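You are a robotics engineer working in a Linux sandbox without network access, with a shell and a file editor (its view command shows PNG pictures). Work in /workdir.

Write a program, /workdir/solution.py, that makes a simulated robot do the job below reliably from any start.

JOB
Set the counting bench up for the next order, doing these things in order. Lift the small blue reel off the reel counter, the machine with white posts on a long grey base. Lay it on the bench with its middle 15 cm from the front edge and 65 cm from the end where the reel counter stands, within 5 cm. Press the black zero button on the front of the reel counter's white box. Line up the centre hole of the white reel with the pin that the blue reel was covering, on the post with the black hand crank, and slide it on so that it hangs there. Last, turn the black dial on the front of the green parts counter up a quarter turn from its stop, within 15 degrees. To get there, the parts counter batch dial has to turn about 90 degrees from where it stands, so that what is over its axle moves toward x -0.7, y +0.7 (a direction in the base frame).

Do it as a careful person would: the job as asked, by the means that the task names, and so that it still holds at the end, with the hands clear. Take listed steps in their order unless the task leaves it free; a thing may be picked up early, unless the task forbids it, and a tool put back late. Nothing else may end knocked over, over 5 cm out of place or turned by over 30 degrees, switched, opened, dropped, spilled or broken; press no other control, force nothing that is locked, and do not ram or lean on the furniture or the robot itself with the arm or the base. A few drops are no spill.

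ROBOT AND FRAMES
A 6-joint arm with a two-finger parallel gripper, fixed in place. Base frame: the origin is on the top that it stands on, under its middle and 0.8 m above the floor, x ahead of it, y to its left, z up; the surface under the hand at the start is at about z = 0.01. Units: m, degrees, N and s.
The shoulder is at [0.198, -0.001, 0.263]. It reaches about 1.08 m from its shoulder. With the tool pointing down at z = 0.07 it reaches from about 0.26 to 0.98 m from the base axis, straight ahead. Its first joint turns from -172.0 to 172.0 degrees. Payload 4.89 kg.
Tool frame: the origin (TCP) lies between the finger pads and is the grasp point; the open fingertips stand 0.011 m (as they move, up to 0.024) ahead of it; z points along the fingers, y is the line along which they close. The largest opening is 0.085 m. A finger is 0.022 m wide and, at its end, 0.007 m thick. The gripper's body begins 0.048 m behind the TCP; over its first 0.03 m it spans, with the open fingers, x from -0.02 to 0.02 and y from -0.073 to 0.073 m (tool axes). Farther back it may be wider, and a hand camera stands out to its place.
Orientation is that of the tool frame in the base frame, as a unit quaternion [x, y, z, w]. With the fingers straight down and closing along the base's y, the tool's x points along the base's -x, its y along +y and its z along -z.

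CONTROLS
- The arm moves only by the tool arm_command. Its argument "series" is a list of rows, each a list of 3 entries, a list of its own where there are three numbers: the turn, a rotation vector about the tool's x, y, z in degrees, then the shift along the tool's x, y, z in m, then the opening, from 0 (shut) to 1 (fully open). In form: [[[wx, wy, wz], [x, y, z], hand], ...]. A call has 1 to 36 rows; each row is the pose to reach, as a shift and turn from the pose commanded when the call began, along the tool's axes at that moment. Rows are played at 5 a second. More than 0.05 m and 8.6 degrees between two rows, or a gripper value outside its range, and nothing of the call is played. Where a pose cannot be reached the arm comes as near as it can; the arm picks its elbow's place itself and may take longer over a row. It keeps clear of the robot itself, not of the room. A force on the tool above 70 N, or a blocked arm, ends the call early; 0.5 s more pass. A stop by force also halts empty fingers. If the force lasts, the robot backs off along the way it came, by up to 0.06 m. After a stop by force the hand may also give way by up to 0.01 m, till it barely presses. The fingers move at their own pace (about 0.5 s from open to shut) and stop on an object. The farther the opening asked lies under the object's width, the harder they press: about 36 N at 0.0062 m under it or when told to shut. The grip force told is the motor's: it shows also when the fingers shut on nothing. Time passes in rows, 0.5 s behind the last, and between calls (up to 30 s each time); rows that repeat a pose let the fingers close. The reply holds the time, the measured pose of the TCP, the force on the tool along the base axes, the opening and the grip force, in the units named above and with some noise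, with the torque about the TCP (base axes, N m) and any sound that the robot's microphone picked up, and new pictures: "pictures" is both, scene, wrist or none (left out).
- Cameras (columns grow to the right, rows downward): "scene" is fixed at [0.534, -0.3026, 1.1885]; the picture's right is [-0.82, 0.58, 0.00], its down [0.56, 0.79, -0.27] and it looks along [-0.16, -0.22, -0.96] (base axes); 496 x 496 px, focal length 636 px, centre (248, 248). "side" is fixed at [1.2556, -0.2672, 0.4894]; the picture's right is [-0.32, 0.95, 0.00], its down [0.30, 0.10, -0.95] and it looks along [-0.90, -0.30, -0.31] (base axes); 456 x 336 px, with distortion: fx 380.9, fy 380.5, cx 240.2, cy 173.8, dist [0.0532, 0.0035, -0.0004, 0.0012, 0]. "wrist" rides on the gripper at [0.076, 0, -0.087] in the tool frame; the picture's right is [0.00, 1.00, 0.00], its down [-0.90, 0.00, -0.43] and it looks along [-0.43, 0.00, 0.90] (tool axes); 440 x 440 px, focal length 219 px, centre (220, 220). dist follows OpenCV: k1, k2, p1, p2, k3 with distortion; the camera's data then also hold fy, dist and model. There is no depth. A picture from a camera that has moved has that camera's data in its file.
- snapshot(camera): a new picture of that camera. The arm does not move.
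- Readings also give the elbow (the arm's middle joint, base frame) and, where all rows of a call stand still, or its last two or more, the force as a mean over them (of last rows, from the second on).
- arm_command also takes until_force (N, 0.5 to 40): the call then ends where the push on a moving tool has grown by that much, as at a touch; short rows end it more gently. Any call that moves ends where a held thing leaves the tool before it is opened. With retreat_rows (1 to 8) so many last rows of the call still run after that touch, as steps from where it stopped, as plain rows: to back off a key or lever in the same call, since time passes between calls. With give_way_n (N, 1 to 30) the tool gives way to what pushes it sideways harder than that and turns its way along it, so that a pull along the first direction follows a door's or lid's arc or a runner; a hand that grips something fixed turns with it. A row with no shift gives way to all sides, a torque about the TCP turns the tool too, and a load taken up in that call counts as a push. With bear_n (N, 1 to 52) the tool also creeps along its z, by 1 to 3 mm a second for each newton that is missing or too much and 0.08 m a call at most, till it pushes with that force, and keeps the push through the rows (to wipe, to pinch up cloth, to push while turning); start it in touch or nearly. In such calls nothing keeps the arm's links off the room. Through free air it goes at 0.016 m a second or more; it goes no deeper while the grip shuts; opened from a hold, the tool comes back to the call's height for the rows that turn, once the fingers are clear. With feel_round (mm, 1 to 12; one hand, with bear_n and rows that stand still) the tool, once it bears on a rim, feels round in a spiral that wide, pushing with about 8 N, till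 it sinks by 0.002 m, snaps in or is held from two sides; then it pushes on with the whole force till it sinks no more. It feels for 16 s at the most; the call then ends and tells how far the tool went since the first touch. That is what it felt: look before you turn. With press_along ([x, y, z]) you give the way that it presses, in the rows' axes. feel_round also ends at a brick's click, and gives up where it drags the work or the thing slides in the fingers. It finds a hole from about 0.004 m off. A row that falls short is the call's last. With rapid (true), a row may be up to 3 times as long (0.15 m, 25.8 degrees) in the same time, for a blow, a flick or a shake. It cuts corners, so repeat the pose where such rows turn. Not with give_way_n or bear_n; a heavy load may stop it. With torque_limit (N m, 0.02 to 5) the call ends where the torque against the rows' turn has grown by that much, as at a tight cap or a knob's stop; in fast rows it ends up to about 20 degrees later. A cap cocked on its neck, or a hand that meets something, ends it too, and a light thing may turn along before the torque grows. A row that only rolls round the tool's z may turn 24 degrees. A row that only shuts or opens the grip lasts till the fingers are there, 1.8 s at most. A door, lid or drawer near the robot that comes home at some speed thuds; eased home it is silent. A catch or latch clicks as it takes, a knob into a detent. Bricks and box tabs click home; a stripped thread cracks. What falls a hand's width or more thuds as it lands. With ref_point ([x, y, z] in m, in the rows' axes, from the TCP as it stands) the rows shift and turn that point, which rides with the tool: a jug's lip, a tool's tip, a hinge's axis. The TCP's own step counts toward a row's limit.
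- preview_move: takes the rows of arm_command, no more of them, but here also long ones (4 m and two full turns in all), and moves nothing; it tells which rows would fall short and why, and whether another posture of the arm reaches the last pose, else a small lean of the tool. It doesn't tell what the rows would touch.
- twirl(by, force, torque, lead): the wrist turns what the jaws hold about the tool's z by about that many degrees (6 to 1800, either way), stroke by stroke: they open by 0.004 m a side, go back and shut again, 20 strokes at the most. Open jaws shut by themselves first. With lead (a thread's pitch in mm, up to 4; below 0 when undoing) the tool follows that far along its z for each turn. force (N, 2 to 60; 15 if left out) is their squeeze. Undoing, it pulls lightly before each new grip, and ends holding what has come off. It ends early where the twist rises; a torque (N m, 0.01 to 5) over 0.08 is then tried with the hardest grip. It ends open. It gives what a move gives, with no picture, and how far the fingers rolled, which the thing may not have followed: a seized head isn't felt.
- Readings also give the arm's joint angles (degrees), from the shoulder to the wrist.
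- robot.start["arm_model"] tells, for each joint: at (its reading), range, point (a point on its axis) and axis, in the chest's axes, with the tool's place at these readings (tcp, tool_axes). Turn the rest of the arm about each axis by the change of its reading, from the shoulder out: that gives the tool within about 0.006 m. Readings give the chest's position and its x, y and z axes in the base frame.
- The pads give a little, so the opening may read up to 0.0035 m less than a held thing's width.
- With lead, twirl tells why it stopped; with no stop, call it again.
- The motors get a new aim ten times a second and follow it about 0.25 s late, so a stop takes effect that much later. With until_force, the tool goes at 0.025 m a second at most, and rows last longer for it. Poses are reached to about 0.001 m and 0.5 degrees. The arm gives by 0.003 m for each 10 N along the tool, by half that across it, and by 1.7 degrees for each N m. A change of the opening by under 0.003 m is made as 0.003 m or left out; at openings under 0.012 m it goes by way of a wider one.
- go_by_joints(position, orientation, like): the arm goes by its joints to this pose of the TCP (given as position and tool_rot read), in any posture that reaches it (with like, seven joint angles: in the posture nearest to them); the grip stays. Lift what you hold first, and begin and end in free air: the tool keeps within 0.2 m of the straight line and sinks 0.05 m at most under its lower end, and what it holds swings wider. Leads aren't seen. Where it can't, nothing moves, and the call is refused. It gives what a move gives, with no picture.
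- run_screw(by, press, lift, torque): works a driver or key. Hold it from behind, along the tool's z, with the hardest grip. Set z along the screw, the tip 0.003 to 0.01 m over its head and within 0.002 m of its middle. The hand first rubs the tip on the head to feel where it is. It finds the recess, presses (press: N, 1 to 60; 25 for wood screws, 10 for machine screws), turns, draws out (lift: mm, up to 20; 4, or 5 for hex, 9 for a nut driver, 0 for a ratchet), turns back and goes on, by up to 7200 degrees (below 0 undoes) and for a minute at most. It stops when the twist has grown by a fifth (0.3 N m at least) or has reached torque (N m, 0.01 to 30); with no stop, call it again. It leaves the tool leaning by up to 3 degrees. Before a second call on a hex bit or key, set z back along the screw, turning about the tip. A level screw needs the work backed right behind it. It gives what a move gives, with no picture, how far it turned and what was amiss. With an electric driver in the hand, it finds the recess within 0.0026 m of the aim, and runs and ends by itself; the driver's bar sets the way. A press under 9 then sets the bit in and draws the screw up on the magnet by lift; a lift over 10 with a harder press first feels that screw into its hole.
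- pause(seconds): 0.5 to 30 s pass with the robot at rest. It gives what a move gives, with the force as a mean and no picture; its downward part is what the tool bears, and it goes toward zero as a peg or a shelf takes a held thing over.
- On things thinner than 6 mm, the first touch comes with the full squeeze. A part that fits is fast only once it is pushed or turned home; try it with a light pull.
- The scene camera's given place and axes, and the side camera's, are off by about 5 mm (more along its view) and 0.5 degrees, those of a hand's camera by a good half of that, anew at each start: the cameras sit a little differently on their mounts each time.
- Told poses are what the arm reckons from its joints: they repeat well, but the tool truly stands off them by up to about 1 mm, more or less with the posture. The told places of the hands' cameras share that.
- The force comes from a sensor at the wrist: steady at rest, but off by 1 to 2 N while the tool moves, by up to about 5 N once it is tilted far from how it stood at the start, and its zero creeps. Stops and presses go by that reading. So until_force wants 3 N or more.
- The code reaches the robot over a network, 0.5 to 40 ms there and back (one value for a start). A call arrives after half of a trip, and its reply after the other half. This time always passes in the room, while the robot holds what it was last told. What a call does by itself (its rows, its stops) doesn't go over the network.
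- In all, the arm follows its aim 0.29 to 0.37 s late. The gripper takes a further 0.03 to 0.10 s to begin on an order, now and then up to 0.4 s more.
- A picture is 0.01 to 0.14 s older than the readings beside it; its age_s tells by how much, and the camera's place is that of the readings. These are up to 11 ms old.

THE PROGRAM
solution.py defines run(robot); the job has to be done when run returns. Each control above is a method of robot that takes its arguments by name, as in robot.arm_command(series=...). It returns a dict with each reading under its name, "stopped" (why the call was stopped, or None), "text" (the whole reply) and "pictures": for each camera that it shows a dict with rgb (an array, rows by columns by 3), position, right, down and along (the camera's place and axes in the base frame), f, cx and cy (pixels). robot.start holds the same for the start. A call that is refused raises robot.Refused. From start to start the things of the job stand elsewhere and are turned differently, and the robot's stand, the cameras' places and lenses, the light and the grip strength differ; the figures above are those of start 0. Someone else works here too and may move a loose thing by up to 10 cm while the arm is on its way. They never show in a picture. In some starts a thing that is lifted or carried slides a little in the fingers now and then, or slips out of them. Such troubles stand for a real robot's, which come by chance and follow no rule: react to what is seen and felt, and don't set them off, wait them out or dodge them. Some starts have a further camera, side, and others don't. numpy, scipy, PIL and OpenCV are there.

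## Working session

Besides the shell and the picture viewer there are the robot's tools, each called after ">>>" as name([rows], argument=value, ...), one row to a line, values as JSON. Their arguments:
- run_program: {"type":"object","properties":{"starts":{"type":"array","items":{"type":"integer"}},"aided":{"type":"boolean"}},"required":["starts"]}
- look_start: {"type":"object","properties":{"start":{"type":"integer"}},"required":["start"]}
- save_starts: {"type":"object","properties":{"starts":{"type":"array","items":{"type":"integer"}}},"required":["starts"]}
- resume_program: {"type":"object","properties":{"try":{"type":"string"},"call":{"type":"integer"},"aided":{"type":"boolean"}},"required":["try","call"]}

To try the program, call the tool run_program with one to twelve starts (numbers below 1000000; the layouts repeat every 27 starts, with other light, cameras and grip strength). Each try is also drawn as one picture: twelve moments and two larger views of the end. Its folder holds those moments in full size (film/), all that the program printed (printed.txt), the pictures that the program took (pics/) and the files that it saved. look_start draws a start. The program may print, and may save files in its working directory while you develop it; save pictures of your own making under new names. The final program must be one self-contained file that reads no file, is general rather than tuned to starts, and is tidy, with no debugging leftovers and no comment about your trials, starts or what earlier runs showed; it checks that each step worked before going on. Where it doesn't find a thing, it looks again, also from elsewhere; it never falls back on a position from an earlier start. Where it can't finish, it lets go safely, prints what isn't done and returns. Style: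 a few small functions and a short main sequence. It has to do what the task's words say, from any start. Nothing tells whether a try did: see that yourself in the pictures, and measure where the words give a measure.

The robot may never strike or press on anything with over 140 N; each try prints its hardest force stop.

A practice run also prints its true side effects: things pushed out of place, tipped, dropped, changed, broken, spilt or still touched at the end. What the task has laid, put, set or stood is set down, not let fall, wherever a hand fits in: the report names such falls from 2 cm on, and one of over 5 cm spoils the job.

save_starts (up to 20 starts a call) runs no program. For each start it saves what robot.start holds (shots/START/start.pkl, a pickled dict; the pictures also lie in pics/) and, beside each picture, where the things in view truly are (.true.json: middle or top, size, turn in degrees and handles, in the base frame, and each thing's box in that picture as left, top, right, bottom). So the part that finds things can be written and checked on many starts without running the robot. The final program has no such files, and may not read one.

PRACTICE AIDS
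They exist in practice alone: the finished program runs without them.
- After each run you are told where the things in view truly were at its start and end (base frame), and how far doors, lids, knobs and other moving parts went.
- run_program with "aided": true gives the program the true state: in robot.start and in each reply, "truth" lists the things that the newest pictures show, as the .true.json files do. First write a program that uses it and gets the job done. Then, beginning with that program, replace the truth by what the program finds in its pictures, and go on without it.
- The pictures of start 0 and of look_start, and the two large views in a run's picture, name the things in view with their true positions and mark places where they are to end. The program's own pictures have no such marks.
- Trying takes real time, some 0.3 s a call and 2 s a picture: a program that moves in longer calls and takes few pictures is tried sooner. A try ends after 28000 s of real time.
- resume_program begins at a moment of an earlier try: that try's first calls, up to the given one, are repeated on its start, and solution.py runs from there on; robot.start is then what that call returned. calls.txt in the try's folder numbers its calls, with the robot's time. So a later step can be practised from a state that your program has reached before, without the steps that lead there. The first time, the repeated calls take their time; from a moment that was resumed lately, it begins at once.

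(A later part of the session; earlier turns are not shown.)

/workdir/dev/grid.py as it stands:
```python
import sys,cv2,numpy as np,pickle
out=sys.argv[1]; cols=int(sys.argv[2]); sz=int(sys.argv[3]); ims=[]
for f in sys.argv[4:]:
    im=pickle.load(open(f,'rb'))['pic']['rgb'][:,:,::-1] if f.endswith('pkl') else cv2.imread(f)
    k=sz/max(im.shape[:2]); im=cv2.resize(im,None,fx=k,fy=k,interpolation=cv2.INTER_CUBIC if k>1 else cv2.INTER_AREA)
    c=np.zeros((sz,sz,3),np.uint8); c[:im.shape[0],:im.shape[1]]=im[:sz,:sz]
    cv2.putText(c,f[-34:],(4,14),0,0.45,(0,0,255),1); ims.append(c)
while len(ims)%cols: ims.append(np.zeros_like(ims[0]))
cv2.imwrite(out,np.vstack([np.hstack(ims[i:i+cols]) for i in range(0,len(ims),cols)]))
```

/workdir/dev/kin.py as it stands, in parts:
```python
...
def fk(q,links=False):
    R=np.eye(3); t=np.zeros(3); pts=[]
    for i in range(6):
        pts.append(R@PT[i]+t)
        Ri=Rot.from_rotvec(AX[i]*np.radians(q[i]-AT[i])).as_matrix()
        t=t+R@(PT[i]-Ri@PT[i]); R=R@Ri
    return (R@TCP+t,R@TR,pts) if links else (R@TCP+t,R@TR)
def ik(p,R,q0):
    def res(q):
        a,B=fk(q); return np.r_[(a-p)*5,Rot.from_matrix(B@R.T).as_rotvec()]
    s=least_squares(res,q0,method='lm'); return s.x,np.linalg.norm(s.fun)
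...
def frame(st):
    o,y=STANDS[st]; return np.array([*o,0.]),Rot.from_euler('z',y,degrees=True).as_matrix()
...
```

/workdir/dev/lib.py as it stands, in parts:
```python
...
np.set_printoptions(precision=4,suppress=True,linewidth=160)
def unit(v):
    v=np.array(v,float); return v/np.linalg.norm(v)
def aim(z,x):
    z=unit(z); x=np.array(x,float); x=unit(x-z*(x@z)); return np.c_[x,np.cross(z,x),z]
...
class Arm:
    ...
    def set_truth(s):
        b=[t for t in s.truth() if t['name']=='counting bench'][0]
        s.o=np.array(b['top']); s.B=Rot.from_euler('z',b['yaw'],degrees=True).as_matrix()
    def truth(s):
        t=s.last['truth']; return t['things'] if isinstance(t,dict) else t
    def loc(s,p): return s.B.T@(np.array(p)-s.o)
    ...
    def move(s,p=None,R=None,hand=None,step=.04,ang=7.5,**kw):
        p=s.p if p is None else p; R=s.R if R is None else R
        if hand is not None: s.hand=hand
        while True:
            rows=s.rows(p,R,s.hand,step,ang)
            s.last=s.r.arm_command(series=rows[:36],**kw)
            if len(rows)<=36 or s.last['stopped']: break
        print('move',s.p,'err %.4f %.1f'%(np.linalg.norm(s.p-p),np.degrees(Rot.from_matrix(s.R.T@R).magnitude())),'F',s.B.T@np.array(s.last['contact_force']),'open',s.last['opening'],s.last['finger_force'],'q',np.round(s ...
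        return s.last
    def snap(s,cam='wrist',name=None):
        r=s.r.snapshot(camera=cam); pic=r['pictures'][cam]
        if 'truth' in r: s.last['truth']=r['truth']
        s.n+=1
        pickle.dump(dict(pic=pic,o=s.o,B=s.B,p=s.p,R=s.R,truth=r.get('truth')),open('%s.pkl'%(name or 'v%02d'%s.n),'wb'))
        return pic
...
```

View /workdir/dev/g.png

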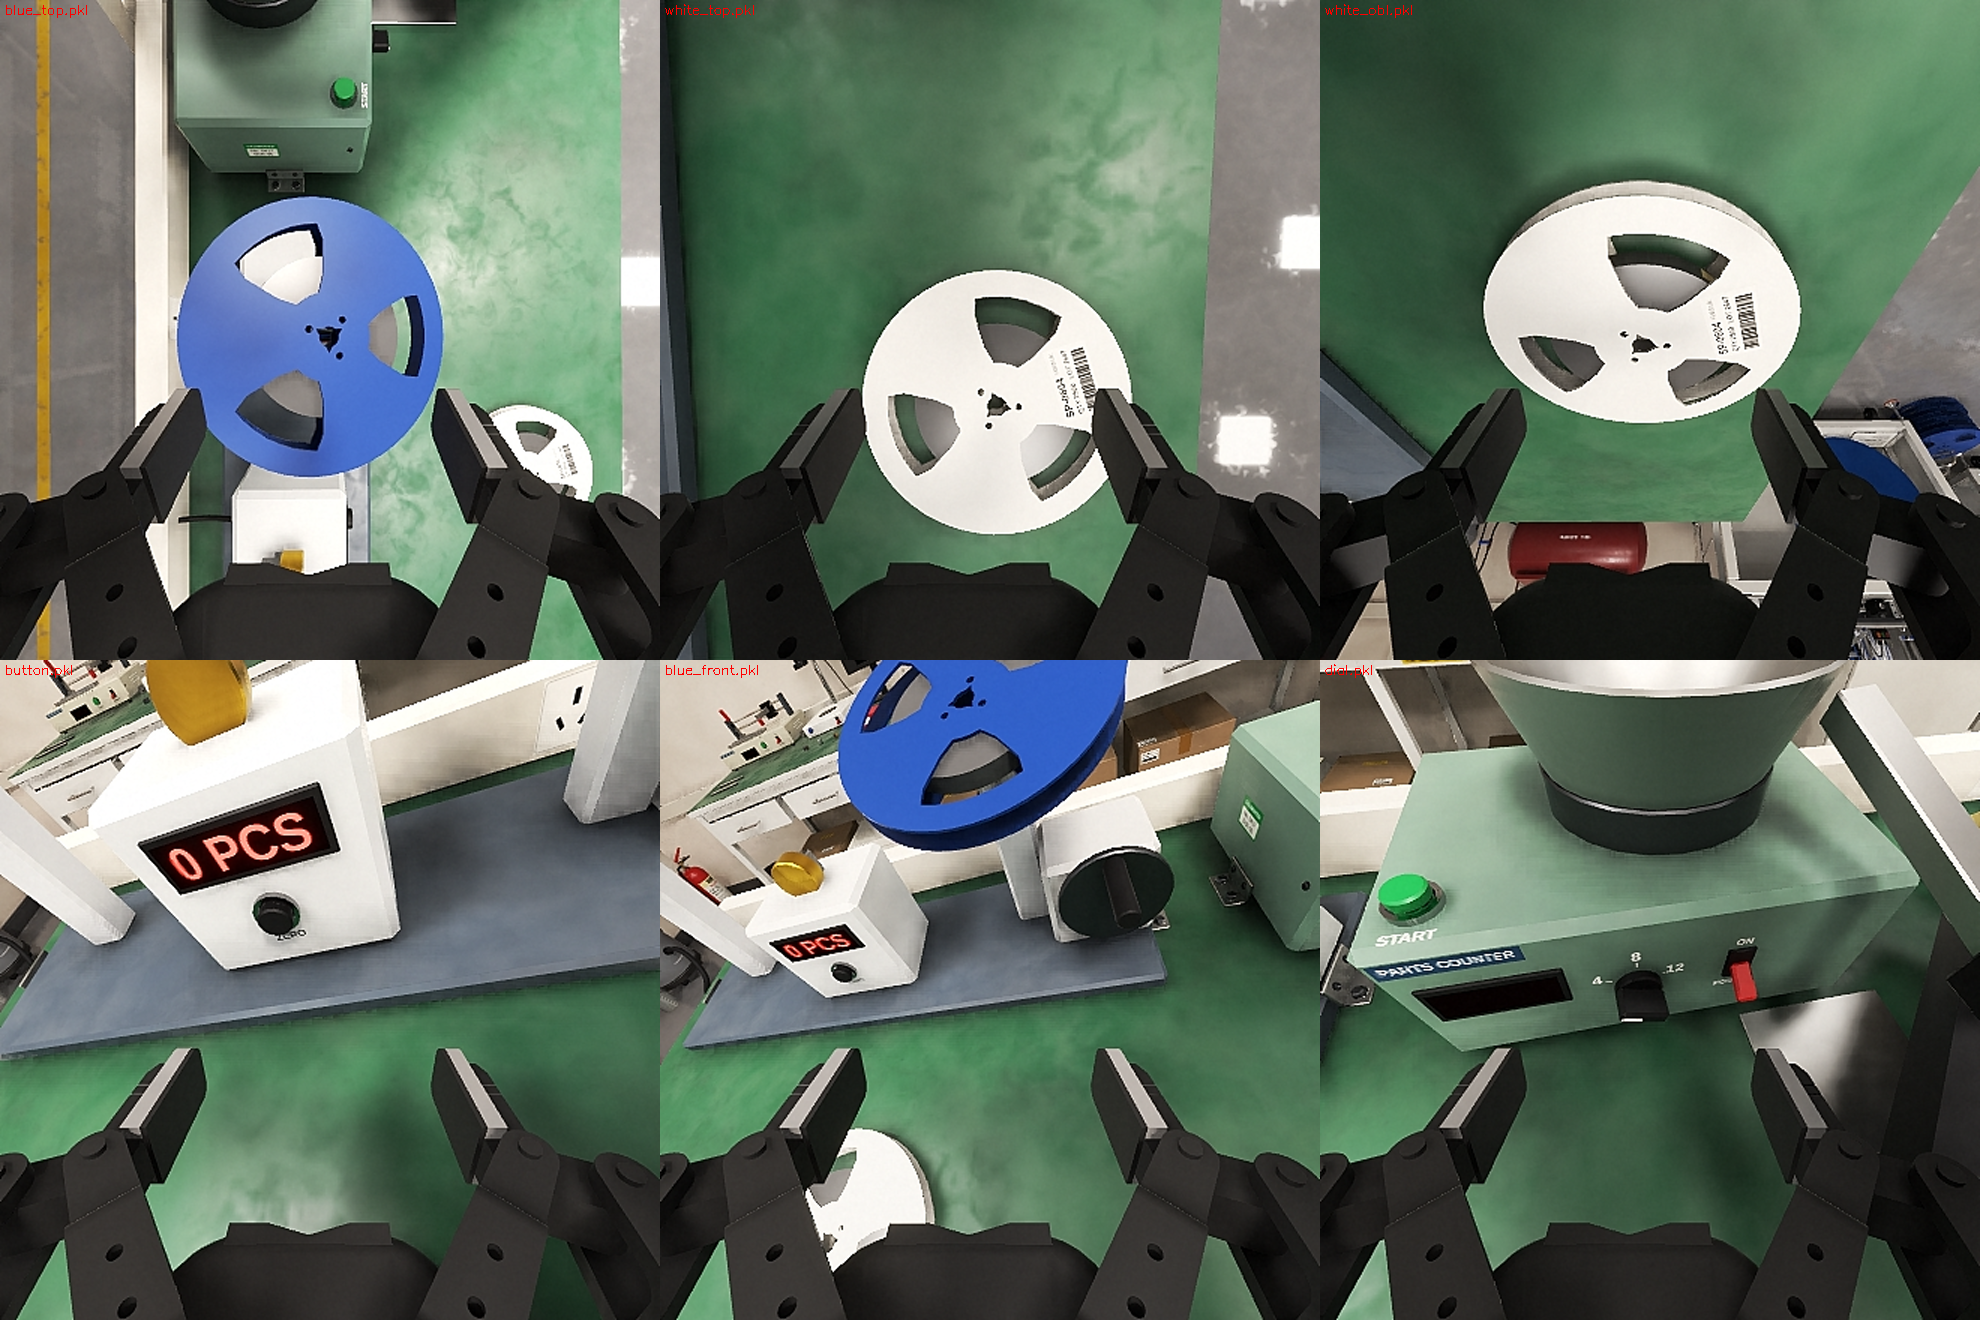

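```bash
cd /workdir; cat > dev/rect.py <<'E'
import pickle,numpy as np,cv2
def project(pic,P):
    d=P-pic['position']; z=d@pic['along']
    x=d@pic['right']/z; y=d@pic['down']/z
    if 'dist' in pic:
        k1,k2,p1,p2,k3=pic['dist']; r2=x*x+y*y; s=1+k1*r2+k2*r2*r2
        x,y=x*s+2*p1*x*y+p2*(r2+2*x*x),y*s+p1*(r2+2*y*y)+2*p2*x*y
    return np.stack([pic['cx']+pic['f']*x,pic['cy']+pic.get('fy',pic['f'])*y],-1)
def rect(D,c,ex,ey,half,n=660,grid=0.01):
    g=(np.arange(n)+.5)/n*2*half-half
    P=np.array(c)+g[None,:,None]*np.array(ex)-g[:,None,None]*np.array(ey)
    uv=(project(D['pic'],P@D['B'].T+D['o'])-.5).astype(np.float32)
    im=cv2.remap(D['pic']['rgb'],uv[...,0],uv[...,1],cv2.INTER_CUBIC)[:,:,::-1].copy()
    for k in np.arange(-int(half/grid),int(half/grid)+1):
        for j in np.arange(-int(half/grid),int(half/grid)+1):
            cv2.circle(im,(int((k*grid+half)/2/half*n),int((j*grid+half)/2/half*n)),3 if k==0 and j==0 else 1,(0,0,255),-1)
    return im
def load(f): return pickle.load(open(f,'rb'))
E
cat > dev/t.py <<'E'
import sys; sys.path.insert(0,'dev')
from rect import *
r='runs/004_start0/'
t=np.radians(19)
ims=[rect(load(r+'white_top.pkl'),[-.591,-.154,.017],[1,0,0],[0,1,0],.1),
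rect(load(r+'white_obl.pkl'),[-.591,-.154,.017],[1,0,0],[0,1,0],.1),
rect(load(r+'blue_top.pkl'),np.array([-.4,.119,.244])+.0085*np.array([0,-np.sin(t),np.cos(t)]),[1,0,0],[0,np.cos(t),np.sin(t)],.1),
rect(load(r+'button.pkl'),[-.62,.095,.07],[1,0,0],[0,0,1],.08),
rect(load(r+'dial.pkl'),[-.045,.07,.065],[1,0,0],[0,0,1],.06),
rect(load(r+'blue_top.pkl'),[-.045,.06,.065],[1,0,0],[0,1,0],.06)]
cv2.imwrite('dev/g.png',np.vstack([np.hstack(ims[:3]),np.hstack(ims[3:])]))
E
python3 dev/t.py
```

```text
(no output)
```

View /workdir/dev/g.png

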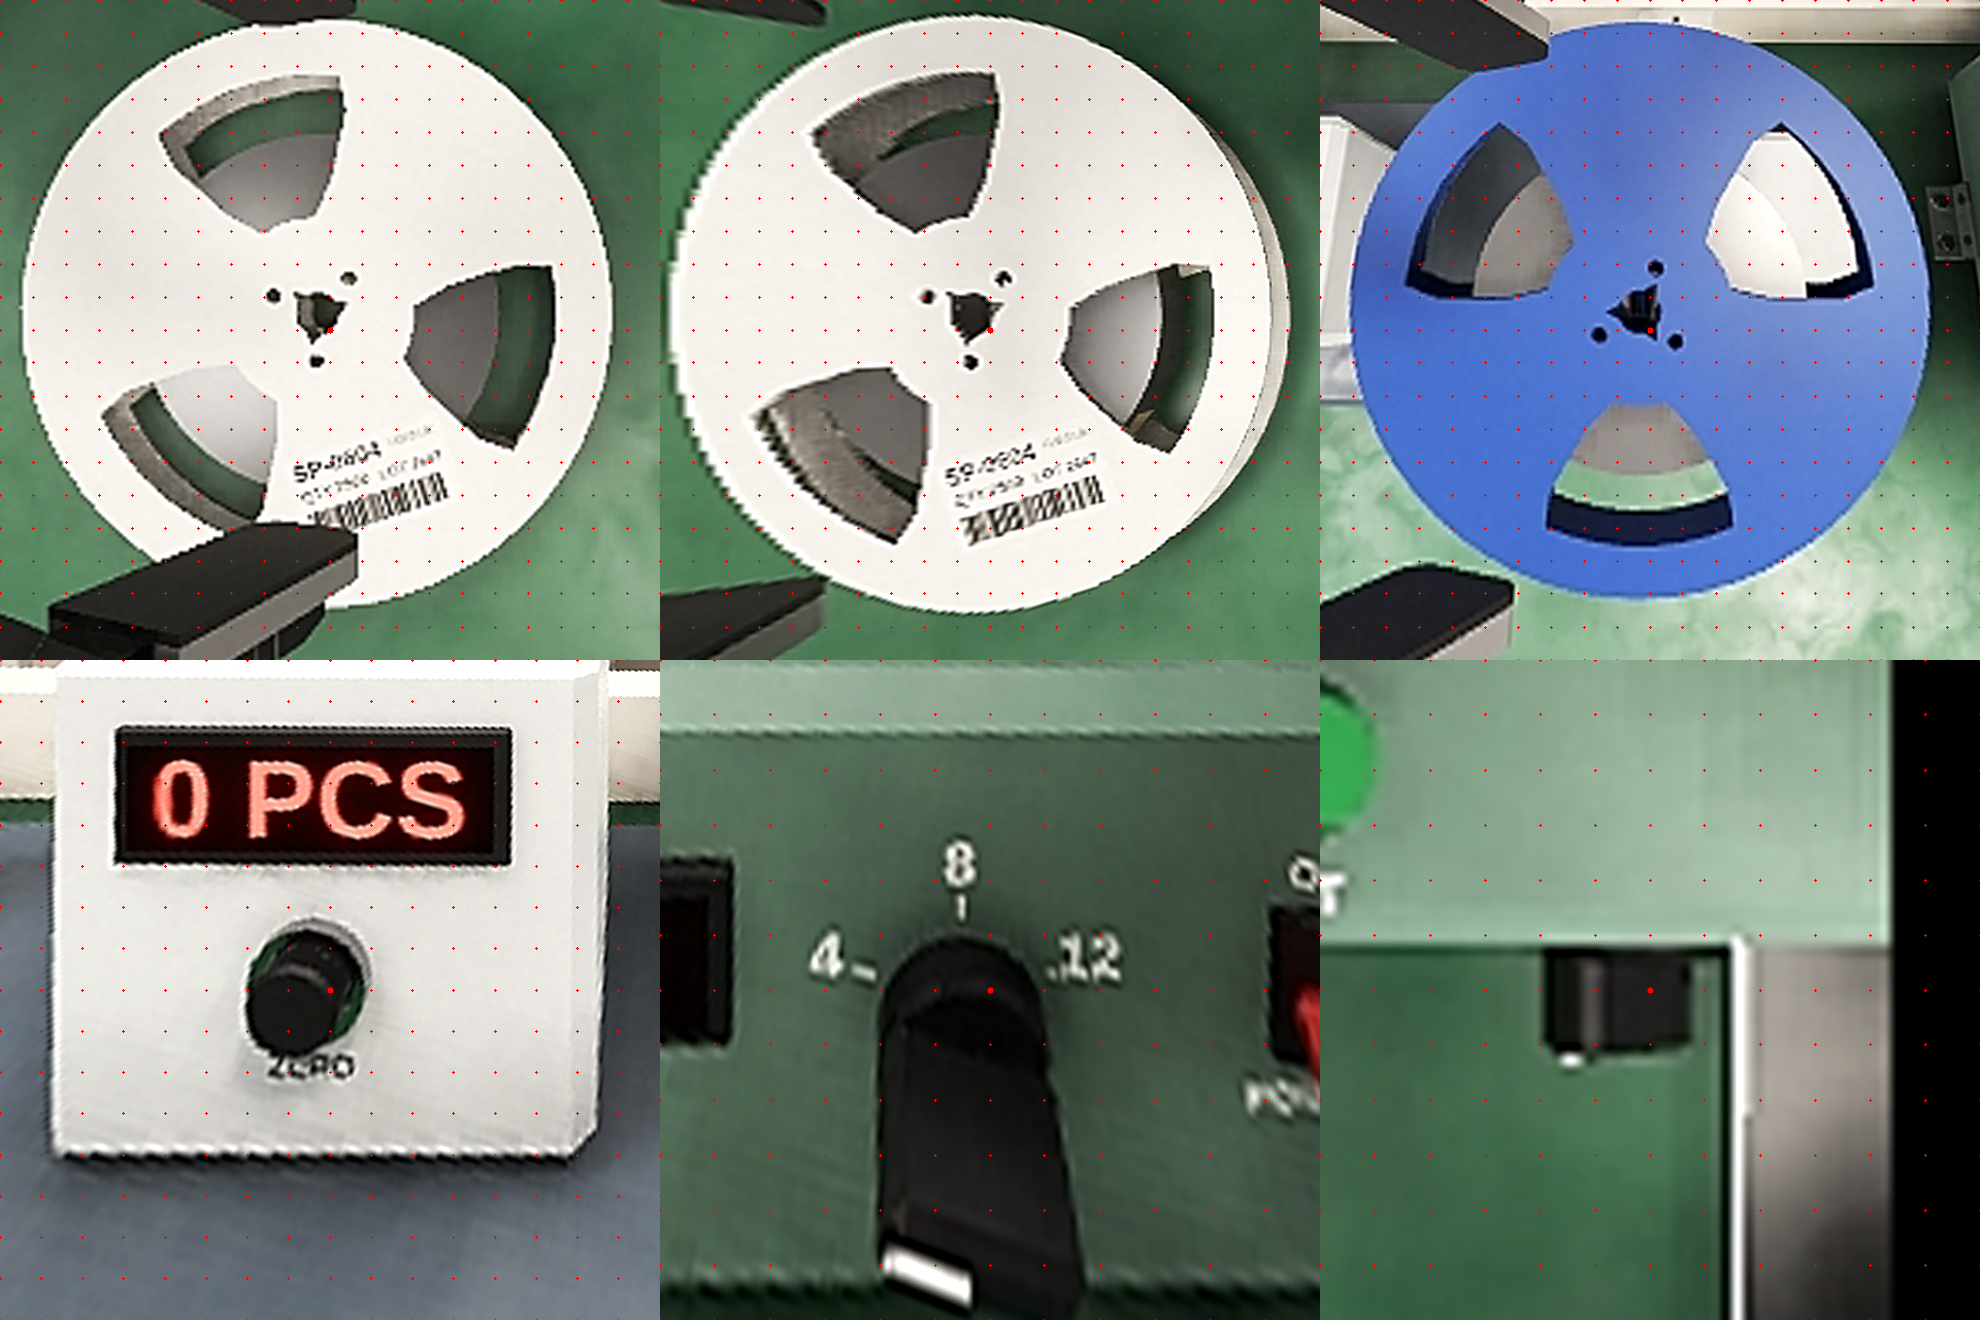

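```bash
cd /workdir; cat > dev/e2.py <<'E'
def reel(a,white=True):
    L=[t for t in a.truth() if t['name']=='small reel']
    return L
def run(robot):
    a=Arm(robot); a.set_truth()
    T=[t for t in a.truth() if t['name']=='small reel' and t['centre'][2]<.1][0]
    W=a.loc(T['centre']); ang=np.radians(T['yaw']-135-30)
    rad=np.array([np.cos(ang),np.sin(ang),0]); tan=np.array([-rad[1],rad[0],0])
    a.move([-.3,-.1,.45],aim([0,0,-1],[1,0,0]))
    R=aim([0,0,-1],-tan)
    g=W+rad*.082; g[2]=0
    a.move(g+[0,0,.06],R,hand=.03/.085)
    a.snap()
    a.move(g+[0,0,.045])
    a.move(g+[0,0,.01],until_force=5)
    a.snap(); a.snap('side')
    a.move(a.p+[0,0,.002])
    a.move(hand=0)
    a.snap()
    print(reel(a))
    a.move(a.p+[0,0,.06],step=.01)
    a.snap(); a.snap('side')
    print(reel(a))
    print(robot.pause(seconds=1)['text'])
E
cat dev/lib.py dev/e2.py > solution.py
```

```text
(no output)
```

>>> run_program(starts=[0], aided=true)

```text
start 0: the program ran to its end; ended at 13 s after 14 calls; force stops 0; side effects: none; picture: runs/005_start0/film.png
truly, at the start (base frame, m): small reel middle [0.34, -0.65, 0.244], turned -45.0 degrees; counting bench top [0.141, -0.283, 0.0], turned 135.0 degrees; reel counter zero button middle [0.515, -0.786, 0.07], slid to -0.0 (shut 0.0, open 0.004); small reel middle [0.668, -0.592, 0.009], turned 153.0 degrees; reel counter take-up spindle pin top [0.336, -0.654, 0.225], turned 135.0 degrees; parts counter batch dial middle [0.132, -0.356, 0.065], turned to -0.0 degrees (shut 0.0, open 140.0); reel counter take-up spindle middle [0.315, -0.675, 0.22], turned to -0.0 degrees (shut 0.0, open 360.0); parts counter start button middle [0.177, -0.46, 0.128], slid to -0.0 (shut 0.0, open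 0.004); reel counter crank middle [0.292, -0.585, 0.087], turned to -0.0 degrees (shut 0.0, open 360.0)
truly, at the end (base frame, m): small reel middle [0.34, -0.65, 0.244], turned -45.0 degrees; counting bench top [0.141, -0.283, 0.0], turned 135.0 degrees; reel counter zero button middle [0.515, -0.786, 0.07], slid to -0.0 (shut 0.0, open 0.004); small reel middle [0.668, -0.592, 0.009], turned 153.0 degrees; reel counter take-up spindle pin top [0.336, -0.654, 0.225], turned 135.0 degrees; parts counter batch dial middle [0.132, -0.356, 0.065], turned to -0.0 degrees (shut 0.0, open 140.0); reel counter crank middle [0.292, -0.585, 0.087], turned to -0.0 degrees (shut 0.0, open 360.0); reel counter take-up spindle middle [0.315, -0.675, 0.22], turned to -0.0 degrees (shut 0.0, open 360.0)
truly, parts that move: reel counter zero button slides from 0 (shut) to 4 (open) mm: -0 at the start, -0 to -0 on the way, -0 at the end; parts counter batch dial turns from 0 (shut) to 140 (open) degrees: -0 at the start, -0 to -0 on the way, -0 at the end; reel counter take-up spindle turns from 0 (shut) to 360 (open) degrees: -0 at the start, -0 to -0 on the way, -0 at the end; parts counter start button slides from 0 (shut) to 4 (open) mm: -0 at the start, -0 to -0 on the way, -0 at the end; reel counter crank turns from 0 (shut) to 360 (open) degrees: -0 at the start, -0 to -0 on the way, -0 at the end
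move [-0.3002 -0.1006  0.4501] err 0.0006 0.2 F [0.2828 0.4243 0.2   ] open 0.0852 0.2 q [-63.   7.   0.  82.  89.  90. -18.] 
move [-0.5114 -0.1704  0.06  ] err 0.0009 0.3 F [-0.0707 -0.2121  0.1   ] open 0.0304 0.0 q [-53.  52.   0.  73. 125.  90.  94.] 
move [-0.5108 -0.1713  0.0452] err 0.0002 0.0 F [-0.2828 -0.1414 -0.3   ] open 0.0304 0.1 q [-53.  53.   0.  73. 126.  90.  94.] 
move [-0.5113 -0.171   0.0414] err 0.0314 0.0 F [-0.0707  0.0707  1.    ] open 0.0304 0.1 q [-53.  54.   0.  73. 127.  90.  94.] stopped in row 1: the force on the tool changed by as much as was asked; the commanded pose now lies on the row's line, as far along as the tool got
move [-0.5112 -0.1709  0.0435] err 0.0002 0.1 F [-0.0707  0.2121 -0.4   ] open 0.0304 0.1 q [-53.  53.   0.  73. 126.  90.  94.] 
move [-0.5112 -0.1709  0.0435] err 0.0000 0.1 F [-0.      0.4243 -0.2   ] open 0.0 28.9 q [-53.  53.   0.  73. 126.  90.  94.] 
[{'name': 'small reel', 'centre': [0.34, -0.65, 0.244], 'size': [0.178, 0.178, 0.017], 'yaw': -45.0, 'tilt': 19, 'foot_top_z': [0.206, 0.282]}, {'name': 'small reel', 'centre': [0.668, -0.592, 0.009], 'size': [0.178, 0.178, 0.017], 'yaw': 153.0, 'tilt': 0, 'foot_top_z': [0.0, 0.017]}]
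move [-0.5111 -0.1711  0.1032] err 0.0004 0.0 F [ 0.   0.  -0.2] open 0.0 29.1 q [-53.  49.   0.  72. 120.  90.  94.] 
[{'name': 'small reel', 'centre': [0.34, -0.65, 0.244], 'size': [0.178, 0.178, 0.017], 'yaw': -45.0, 'tilt': 19, 'foot_top_z': [0.206, 0.282]}, {'name': 'small reel', 'centre': [0.668, -0.592, 0.009], 'size': [0.178, 0.178, 0.017], 'yaw': 153.0, 'tilt': 0, 'foot_top_z': [0.0, 0.017]}]
time_s: 13.1
position: [0.6234, -0.5235, 0.1031]
tool_rot: [0.958, 0.286, 0.001, 0.001]
contact_force: [-0.3, 0.0, -0.3]
mean force: [-0.21, 0.06, -0.28]
wrist_torque: [0.02, -0.02, 0.03]
opening: 0.0
finger_force: 29.5
joint angles: [-53.0, 48.7, 0.0, 71.8, 120.5, 89.9, 93.8]
elbow: [0.2579, -0.251, 0.544]
chest position: [-0.0002, -0.0001, 0.2631]
chest axes: [[1.0, 0.0, 0.0], [0.0, 1.0, 0.0], [0.0, 0.0, 1.0]]
```

```bash
cd /workdir/runs/005_start0; python3 ../../dev/grid.py ../../dev/g.png 2 700 v02.pkl v03.pkl
```

```text
(no output)
```

View /workdir/dev/g.png

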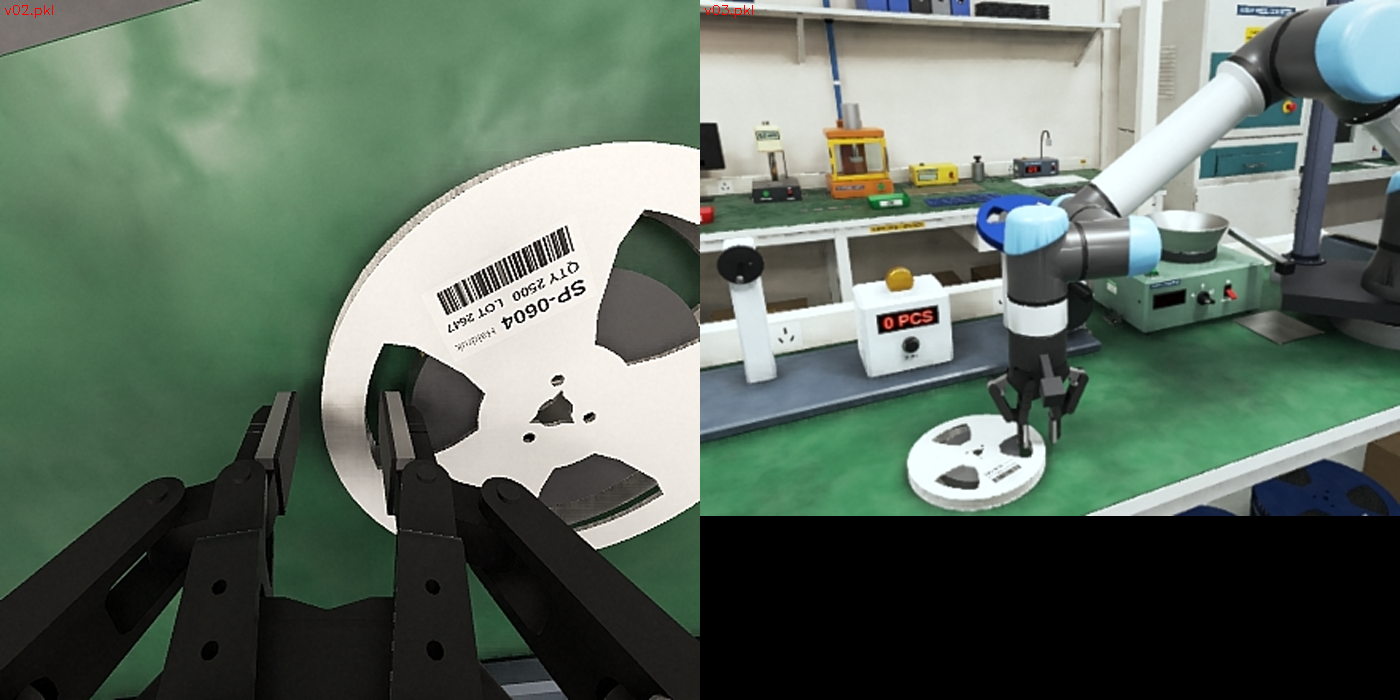

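```bash
cd /workdir; cat > dev/e3.py <<'E'
def run(robot):
    a=Arm(robot); a.set_truth()
    T=[t for t in a.truth() if t['name']=='small reel' and t['centre'][2]<.1][0]
    W=a.loc(T['centre']); W[2]=0
    a.move([-.3,-.1,.45],aim([0,0,-1],[1,0,0]))
    # tool leaning so one corner of the shut fingertips is lowest
    R=aim([-.45,0.35,-1],[1,0,0])
    C=np.array([[sx*.011,sy*.007,.0245] for sx in(-1,1) for sy in(-1,1)])@R.T
    c=C[np.argmin(C[:,2])]
    a.move(W+[0,0,.1],R,hand=0)
    res=[]
    for r,d in [(.12,0),(.08,0),(.067,0),(.063,0),(.059,0),(.045,0),(.03,0),(0,0),(.063,-12),(.063,12),(.063,60),(.063,120),(.063,240)]:
        ang=np.radians(T['yaw']-135-30+d); g=W+r*np.array([np.cos(ang),np.sin(ang),0])
        a.move(g-c+[0,0,.028])
        a.move(g-c+[0,0,-.003],until_force=4)
        res.append((r,d,round((a.p+c)[2],4)))
        a.move(g-c+[0,0,.028])
    print(res)
E
cat dev/lib.py dev/e3.py | sed "s/^        print('move'/        if VERB: print('move'/; s/^def unit/VERB=0\ndef unit/" > solution.py
```

```text
(no output)
```

>>> run_program(starts=[0], aided=true)

```text
start 0: the program ran to its end; ended at 50 s after 41 calls; force stops 0; side effects: none; picture: runs/006_start0/film.png
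truly, at the start (base frame, m): small reel middle [0.34, -0.65, 0.244], turned -45.0 degrees; counting bench top [0.141, -0.283, 0.0], turned 135.0 degrees; reel counter zero button middle [0.515, -0.786, 0.07], slid to -0.0 (shut 0.0, open 0.004); small reel middle [0.668, -0.592, 0.009], turned 153.0 degrees; reel counter take-up spindle pin top [0.336, -0.654, 0.225], turned 135.0 degrees; parts counter batch dial middle [0.132, -0.356, 0.065], turned to -0.0 degrees (shut 0.0, open 140.0); reel counter take-up spindle middle [0.315, -0.675, 0.22], turned to -0.0 degrees (shut 0.0, open 360.0); parts counter start button middle [0.177, -0.46, 0.128], slid to -0.0 (shut 0.0, open 0.004); reel counter crank middle [0.292, -0.585, 0.087], turned to -0.0 degrees (shut 0.0, open 360.0)
truly, at the end (base frame, m): small reel middle [0.34, -0.65, 0.244], turned -45.0 degrees; counting bench top [0.141, -0.283, 0.0], turned 135.0 degrees; reel counter zero button middle [0.515, -0.786, 0.07], slid to -0.0 (shut 0.0, open 0.004); small reel middle [0.67, -0.593, 0.009], turned 153.0 degrees; reel counter take-up spindle pin top [0.336, -0.654, 0.225], turned 135.0 degrees; parts counter batch dial middle [0.132, -0.356, 0.065], turned to -0.0 degrees (shut 0.0, open 140.0); reel counter crank middle [0.292, -0.585, 0.087], turned to -0.0 degrees (shut 0.0, open 360.0); reel counter supply spindle middle [0.626, -0.986, 0.22], turned to -0.0 degrees (shut 0.0, open 360.0)
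truly, parts that move: reel counter zero button slides from 0 (shut) to 4 (open) mm: -0 at the start, -0 to -0 on the way, -0 at the end; parts counter batch dial turns from 0 (shut) to 140 (open) degrees: -0 at the start, -0 to -0 on the way, -0 at the end; reel counter take-up spindle turns from 0 (shut) to 360 (open) degrees: -0 at the start, -0 to -0 on the way, -0 at the end; parts counter start button slides from 0 (shut) to 4 (open) mm: -0 at the start, -0 to -0 on the way, -0 at the end; reel counter crank turns from 0 (shut) to 360 (open) degrees: -0 at the start, -0 to -0 on the way, -0 at the end; reel counter supply spindle turns from 0 (shut) to 360 (open) degrees: -0 at the start, -0 to -0 on the way, -0 at the end
[(0.12, 0, np.float64(-0.0005)), (0.08, 0, np.float64(0.0163)), (0.067, 0, np.float64(0.016)), (0.063, 0, np.float64(0.0164)), (0.059, 0, np.float64(0.0163)), (0.045, 0, np.float64(0.0162)), (0.03, 0, np.float64(0.0165)), (0, 0, np.float64(0.0148)), (0.063, -12, np.float64(0.0162)), (0.063, 12, np.float64(0.016)), (0.063, 60, np.float64(0.0162)), (0.063, 120, np.float64(0.0164)), (0.063, 240, np.float64(0.0163))]
```

```bash
cd /workdir; cat > dev/coll.py <<'E'
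import sys; sys.path.insert(0,'/workdir/dev')
from kin import *
BOX={'bench':[(-1,-.3,-.8),(1,.3,0)],'rail':[(-1,.26,0),(1,.3,.09)],'rcbase':[(-.97,.06,0),(-.275,.23,.02)],
'wbox':[(-.685,.095,0),(-.555,.195,.15)],'brass':[(-.64,.12,.15),(-.6,.17,.19)],'post':[(-.42,.17,0),(-.38,.21,.25)],'pin':[(-.405,.085,.215),(-.395,.17,.225)],
'post2':[(-.86,.09,0),(-.82,.21,.25)],
'gear':[(-.365,.105,.02),(-.275,.2,.125)],'handle':[(-.33,.055,.108),(-.31,.11,.128)],
'pc':[(-.19,.07,0),(.07,.26,.125)],'bowl':[(-.11,.085,.125),(.07,.255,.215)],'chute':[(.05,-.02,.12),(.1,.13,.21)],'switch':[(.012,.045,.05),(.028,.07,.075)],'upright':[(-.02,.3,0),(.02,.34,1.2)]}
def capsules(q,opening=0.03):
    p,R,P=fk(q,True); z=R[:,2]; x=R[:,0]; y=R[:,1]
    a1=np.radians(q[0]); n=np.array([-np.sin(a1),np.cos(a1),0])
    W=p-.2418*z; W2=P[4]; W1=P[3]; E=P[2]; S=P[1]; j5=(W-W2)/np.linalg.norm(W-W2)
    w=.052+opening*.25
    return {'upper':(S,E+.131*n,.056),'elbow':(E+.15*n,E-.01*n,.06),'fore':(E,W1,.043),'w1':(W1-.02*n,W1+.06*n,.043),'w2':(W2-.02*j5,W2+.05*j5,.043),'w3':(W-.02*z,W+.09*z,.043),
     'body':(p-.15*z,p-.085*z,.04),'link':(p-.055*z-(w-.02)*y,p-.055*z+(w-.02)*y,.02),'cam':(p+.076*x-.1*z,p+.076*x-.101*z,.026)}
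def clear(st,q,opening=.03,extra={},n=3):
    o,B=frame(st); out=[]
    for k,(a,b,r) in capsules(q,opening).items():
        Pb=a+np.linspace(0,1,25)[:,None]*(b-a); P=(Pb-o)@B
        for m,(lo,hi) in {**BOX,**extra}.items():
            d=np.linalg.norm(np.maximum(0,np.maximum(np.array(lo)-P,P-np.array(hi))),axis=1).min()-r
            out.append((d,k,m))
        if k not in('upper',):
            d=np.linalg.norm(np.maximum(0,np.maximum(np.array([-.2,-.18,.0])-Pb,Pb-np.array([.2,.18,.1]))),axis=1).min()-r; out.append((d,k,'plate'))
            d=np.linalg.norm(Pb-np.c_[np.full(25,.06),np.zeros(25),np.clip(Pb[:,2],.1,.3)],axis=1).min()-r-.075; out.append((d,k,'base'))
    out.sort(); return ' '.join('%s/%s %.0f'%(k,m,d*1000) for d,k,m in out[:n]),out[0][0]
def branch(st,p,R,flip):
    o,B=frame(st); P=o+B@np.array(p); RR=B@R
    W=P-.2418*RR[:,2]; d=W[:2]-[.06,0]; a1=np.arctan2(d[1],d[0])-np.arcsin(.13/np.linalg.norm(d))
    f=np.array([np.cos(a1),np.sin(a1),0]); n=np.array([-f[1],f[0],0]); z=RR[:,2]
    q5=np.degrees(np.arccos(z@n))*(-1 if flip else 1); j5=np.cross(n,z)*(1 if flip else -1); j5/=np.linalg.norm(j5)
    w=W-.1*j5-np.array([.06,0,.263]); h,v=w@f,w[2]; L=np.hypot(h,v)
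    c=(L*L-.425**2-.392**2)/(2*.425*.392)
    if c>1: return None
    q3=np.degrees(np.arccos(c)); q2=np.degrees(np.arctan2(h,v)-np.arctan2(.392*np.sin(np.radians(q3)),.425+.392*c))
    q4=q2+q3-np.degrees(np.arctan2(-j5[2],j5@f)); q4=(q4+76)%360-76
    q=np.array([np.degrees(a1),q2,q3,q4,q5,0]); _,R0=fk(q); q[5]=np.degrees(np.arctan2(RR[:,0]@R0[:,1],RR[:,0]@R0[:,0]))
    q,e=ik(P,RR,q); assert e<1e-3,(q,e)
    return q
def show(name,p,R,flip,opening=.03,extra={},sts='ABCD'):
    for st in sts:
        q=branch(st,p,R,flip)
        if q is None: print(name,st,'far'); continue
        ok=np.all((q>RNG[:,0])&(q<RNG[:,1]))
        print(name,st,q.round(0).astype(int),'' if ok else 'RANGE',clear(st,q,opening,extra)[0])
E
cat > dev/t.py <<'E'
import sys; sys.path.insert(0,'dev')
from rect import *
from coll import BOX,frame
import itertools
ims=[]
for s,st,cam in [(0,'A','scene'),(1,'B','scene'),(9,'C','side'),(8,'D','side')]:
    pic=pickle.load(open(f'shots/{s}/start.pkl','rb'))['pictures'][cam]; o,B=frame(st); k=900/pic['rgb'].shape[1]
    im=cv2.resize(pic['rgb'][:,:,::-1],None,fx=k,fy=k,interpolation=cv2.INTER_CUBIC)
    for m,(lo,hi) in {**BOX,'plate':[(-.2,-.18,.06),(.2,.18,.1)]}.items():
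        if m in('bench','rail'): continue
        C=np.array(list(itertools.product(*zip(lo,hi)))); uv=project(pic,C if m=='plate' else C@B.T+o)*k
        for i in range(8):
            for b in(1,2,4):
                if not i&b: cv2.line(im,tuple(uv[i].astype(int).tolist()),tuple(uv[i|b].astype(int).tolist()),(0,0,255),1)
    ims.append(im)
cv2.imwrite('dev/g.png',np.vstack([np.hstack(ims[:2]),np.hstack(ims[2:])]))
E
python3 dev/t.py
```

```text
(no output)
```

View /workdir/dev/g.png

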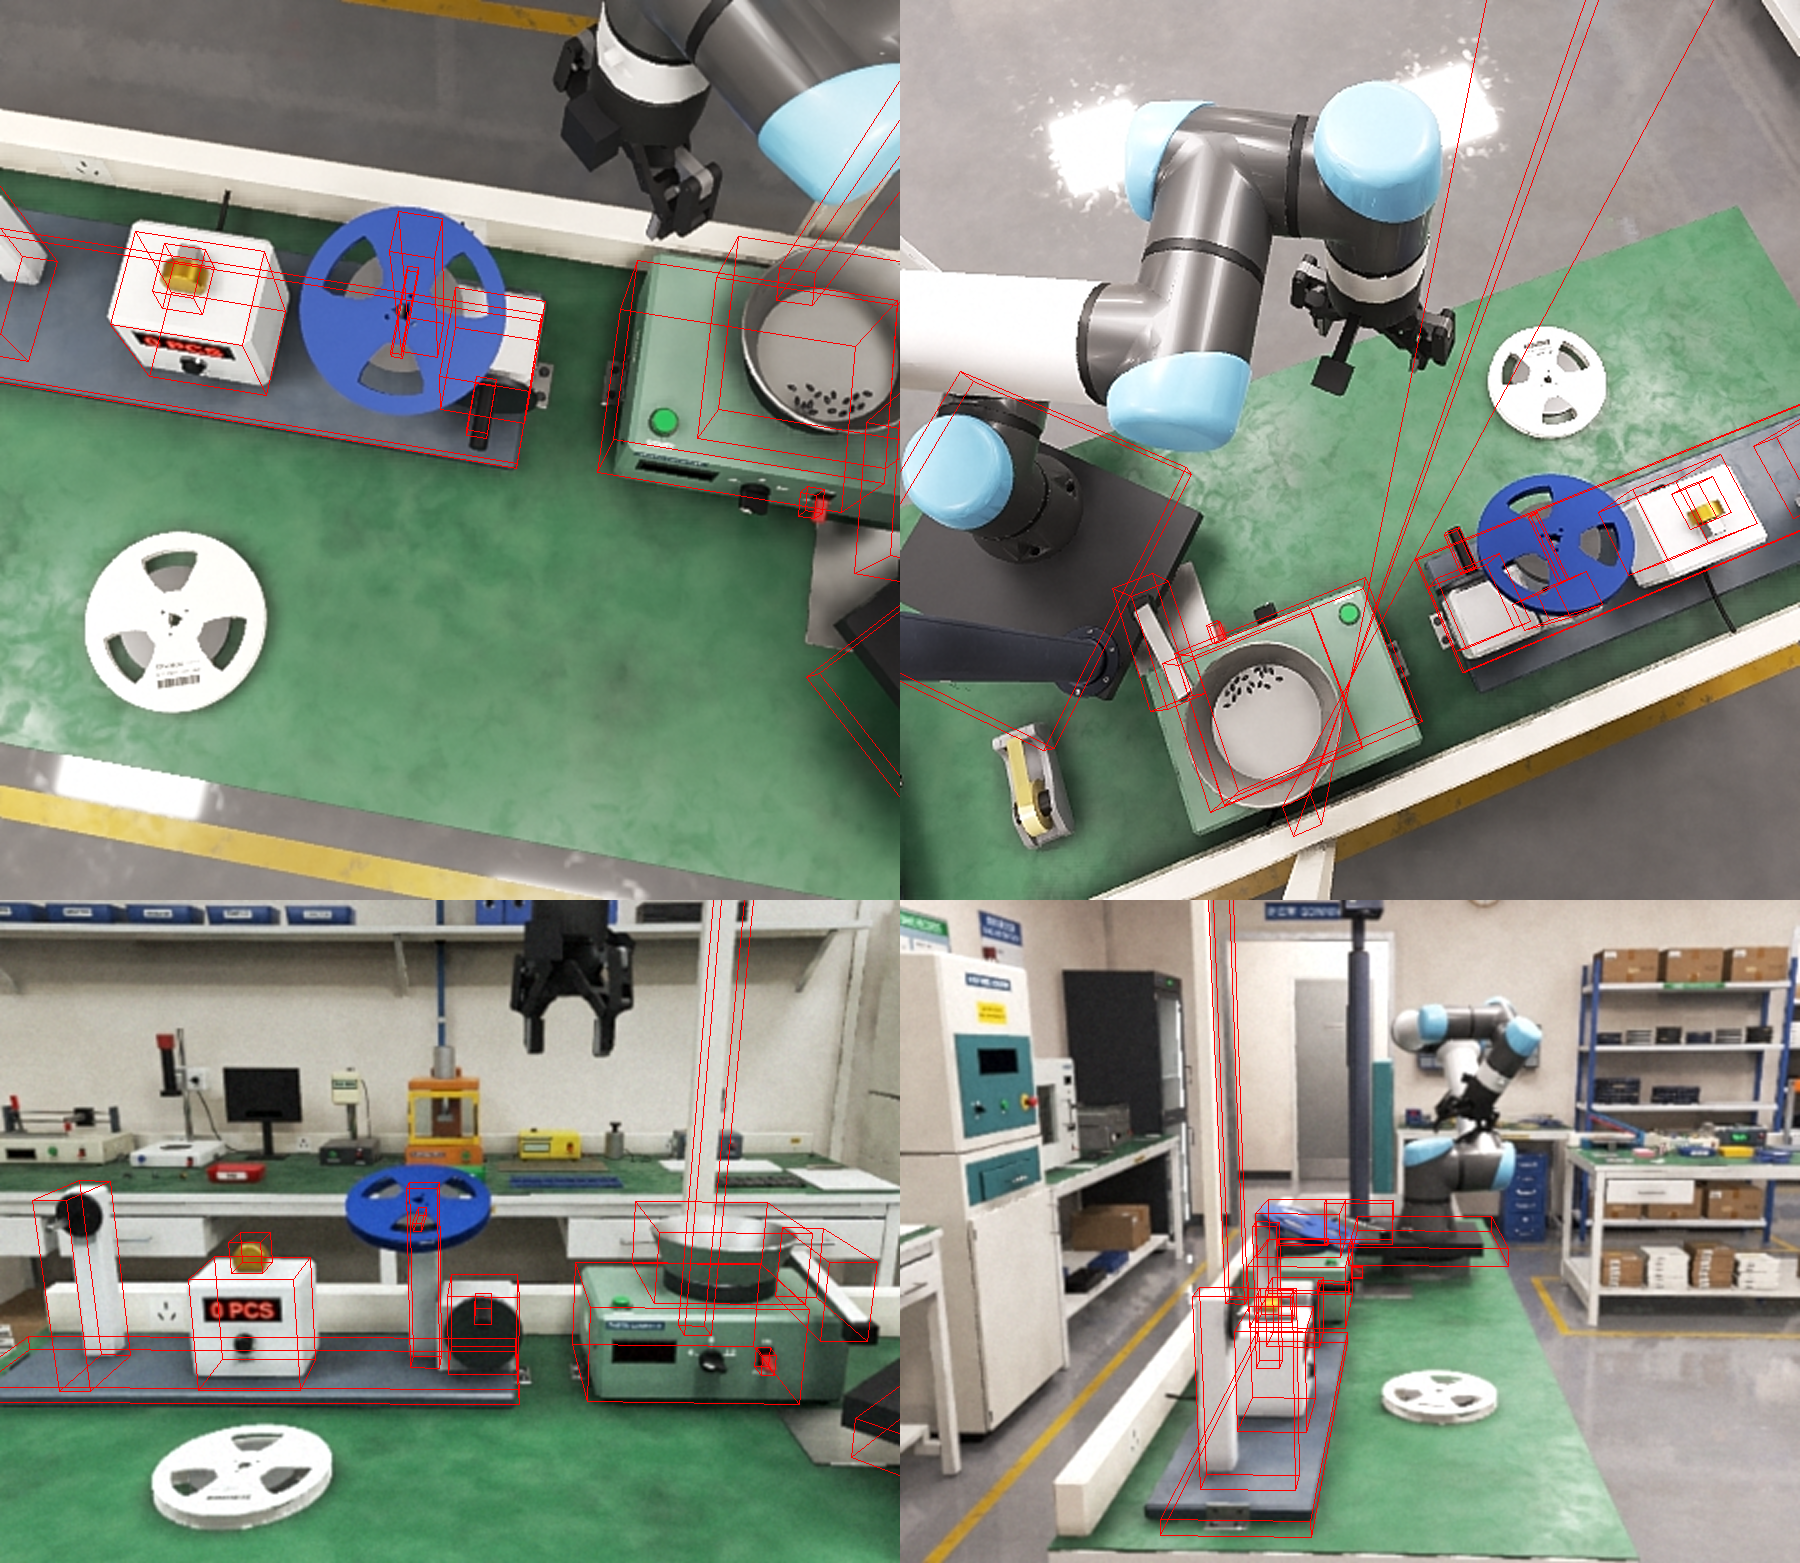

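```bash
cd /workdir; cat > dev/t.py <<'E'
import sys; sys.path.insert(0,'dev')
from rect import *
from coll import *
np.set_printoptions(precision=3,suppress=True)
def bp(s,st,x,y,z):
    pic=pickle.load(open(f'shots/{s}/start.pkl','rb'))['pictures']['scene']; o,B=frame(st); k=900/496
    d=pic['along']+pic['right']*(x/k-pic['cx'])/pic['f']+pic['down']*(y/k-pic['cy'])/pic['f']
    P=pic['position']+d*(z-pic['position'][2])/d[2]; return P,B.T@(P-o)
for n,a in dict(plate=(303,515,.1),plate2=(210,700,.1),corner=(839,207,0),upr=(418,850,.09),rail=(600,722,.09),mast=(190,660,.1),handle=(555,532,.118)).items(): print(n,bp(1,'B',*a))
print(bp(0,'A',835,620,.1),bp(0,'A',478,448,.118))
E
python3 dev/t.py
```

```text
plate (array([ 0.149, -0.23 ,  0.1  ]), array([-0.018, -0.093,  0.1  ]))
plate2 (array([-0.113, -0.228,  0.1  ]), array([0.169, 0.091, 0.1  ]))
corner (array([ 0.982, -0.793,  0.   ]), array([-1.005, -0.283,  0.   ]))
upr (array([-0.169, -0.542,  0.09 ]), array([-0.014,  0.353,  0.09 ]))
rail (array([ 0.059, -0.695,  0.09 ]), array([-0.283,  0.3  ,  0.09 ]))
mast (array([-0.08 , -0.181,  0.1  ]), array([0.179, 0.034, 0.1  ]))
handle (array([ 0.259, -0.552,  0.118]), array([-0.323,  0.057,  0.118]))
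(array([ 0.156, -0.21 ,  0.1  ]), array([ 0.041, -0.063,  0.1  ])) (array([ 0.335, -0.536,  0.118]), array([-0.317,  0.042,  0.118]))
```

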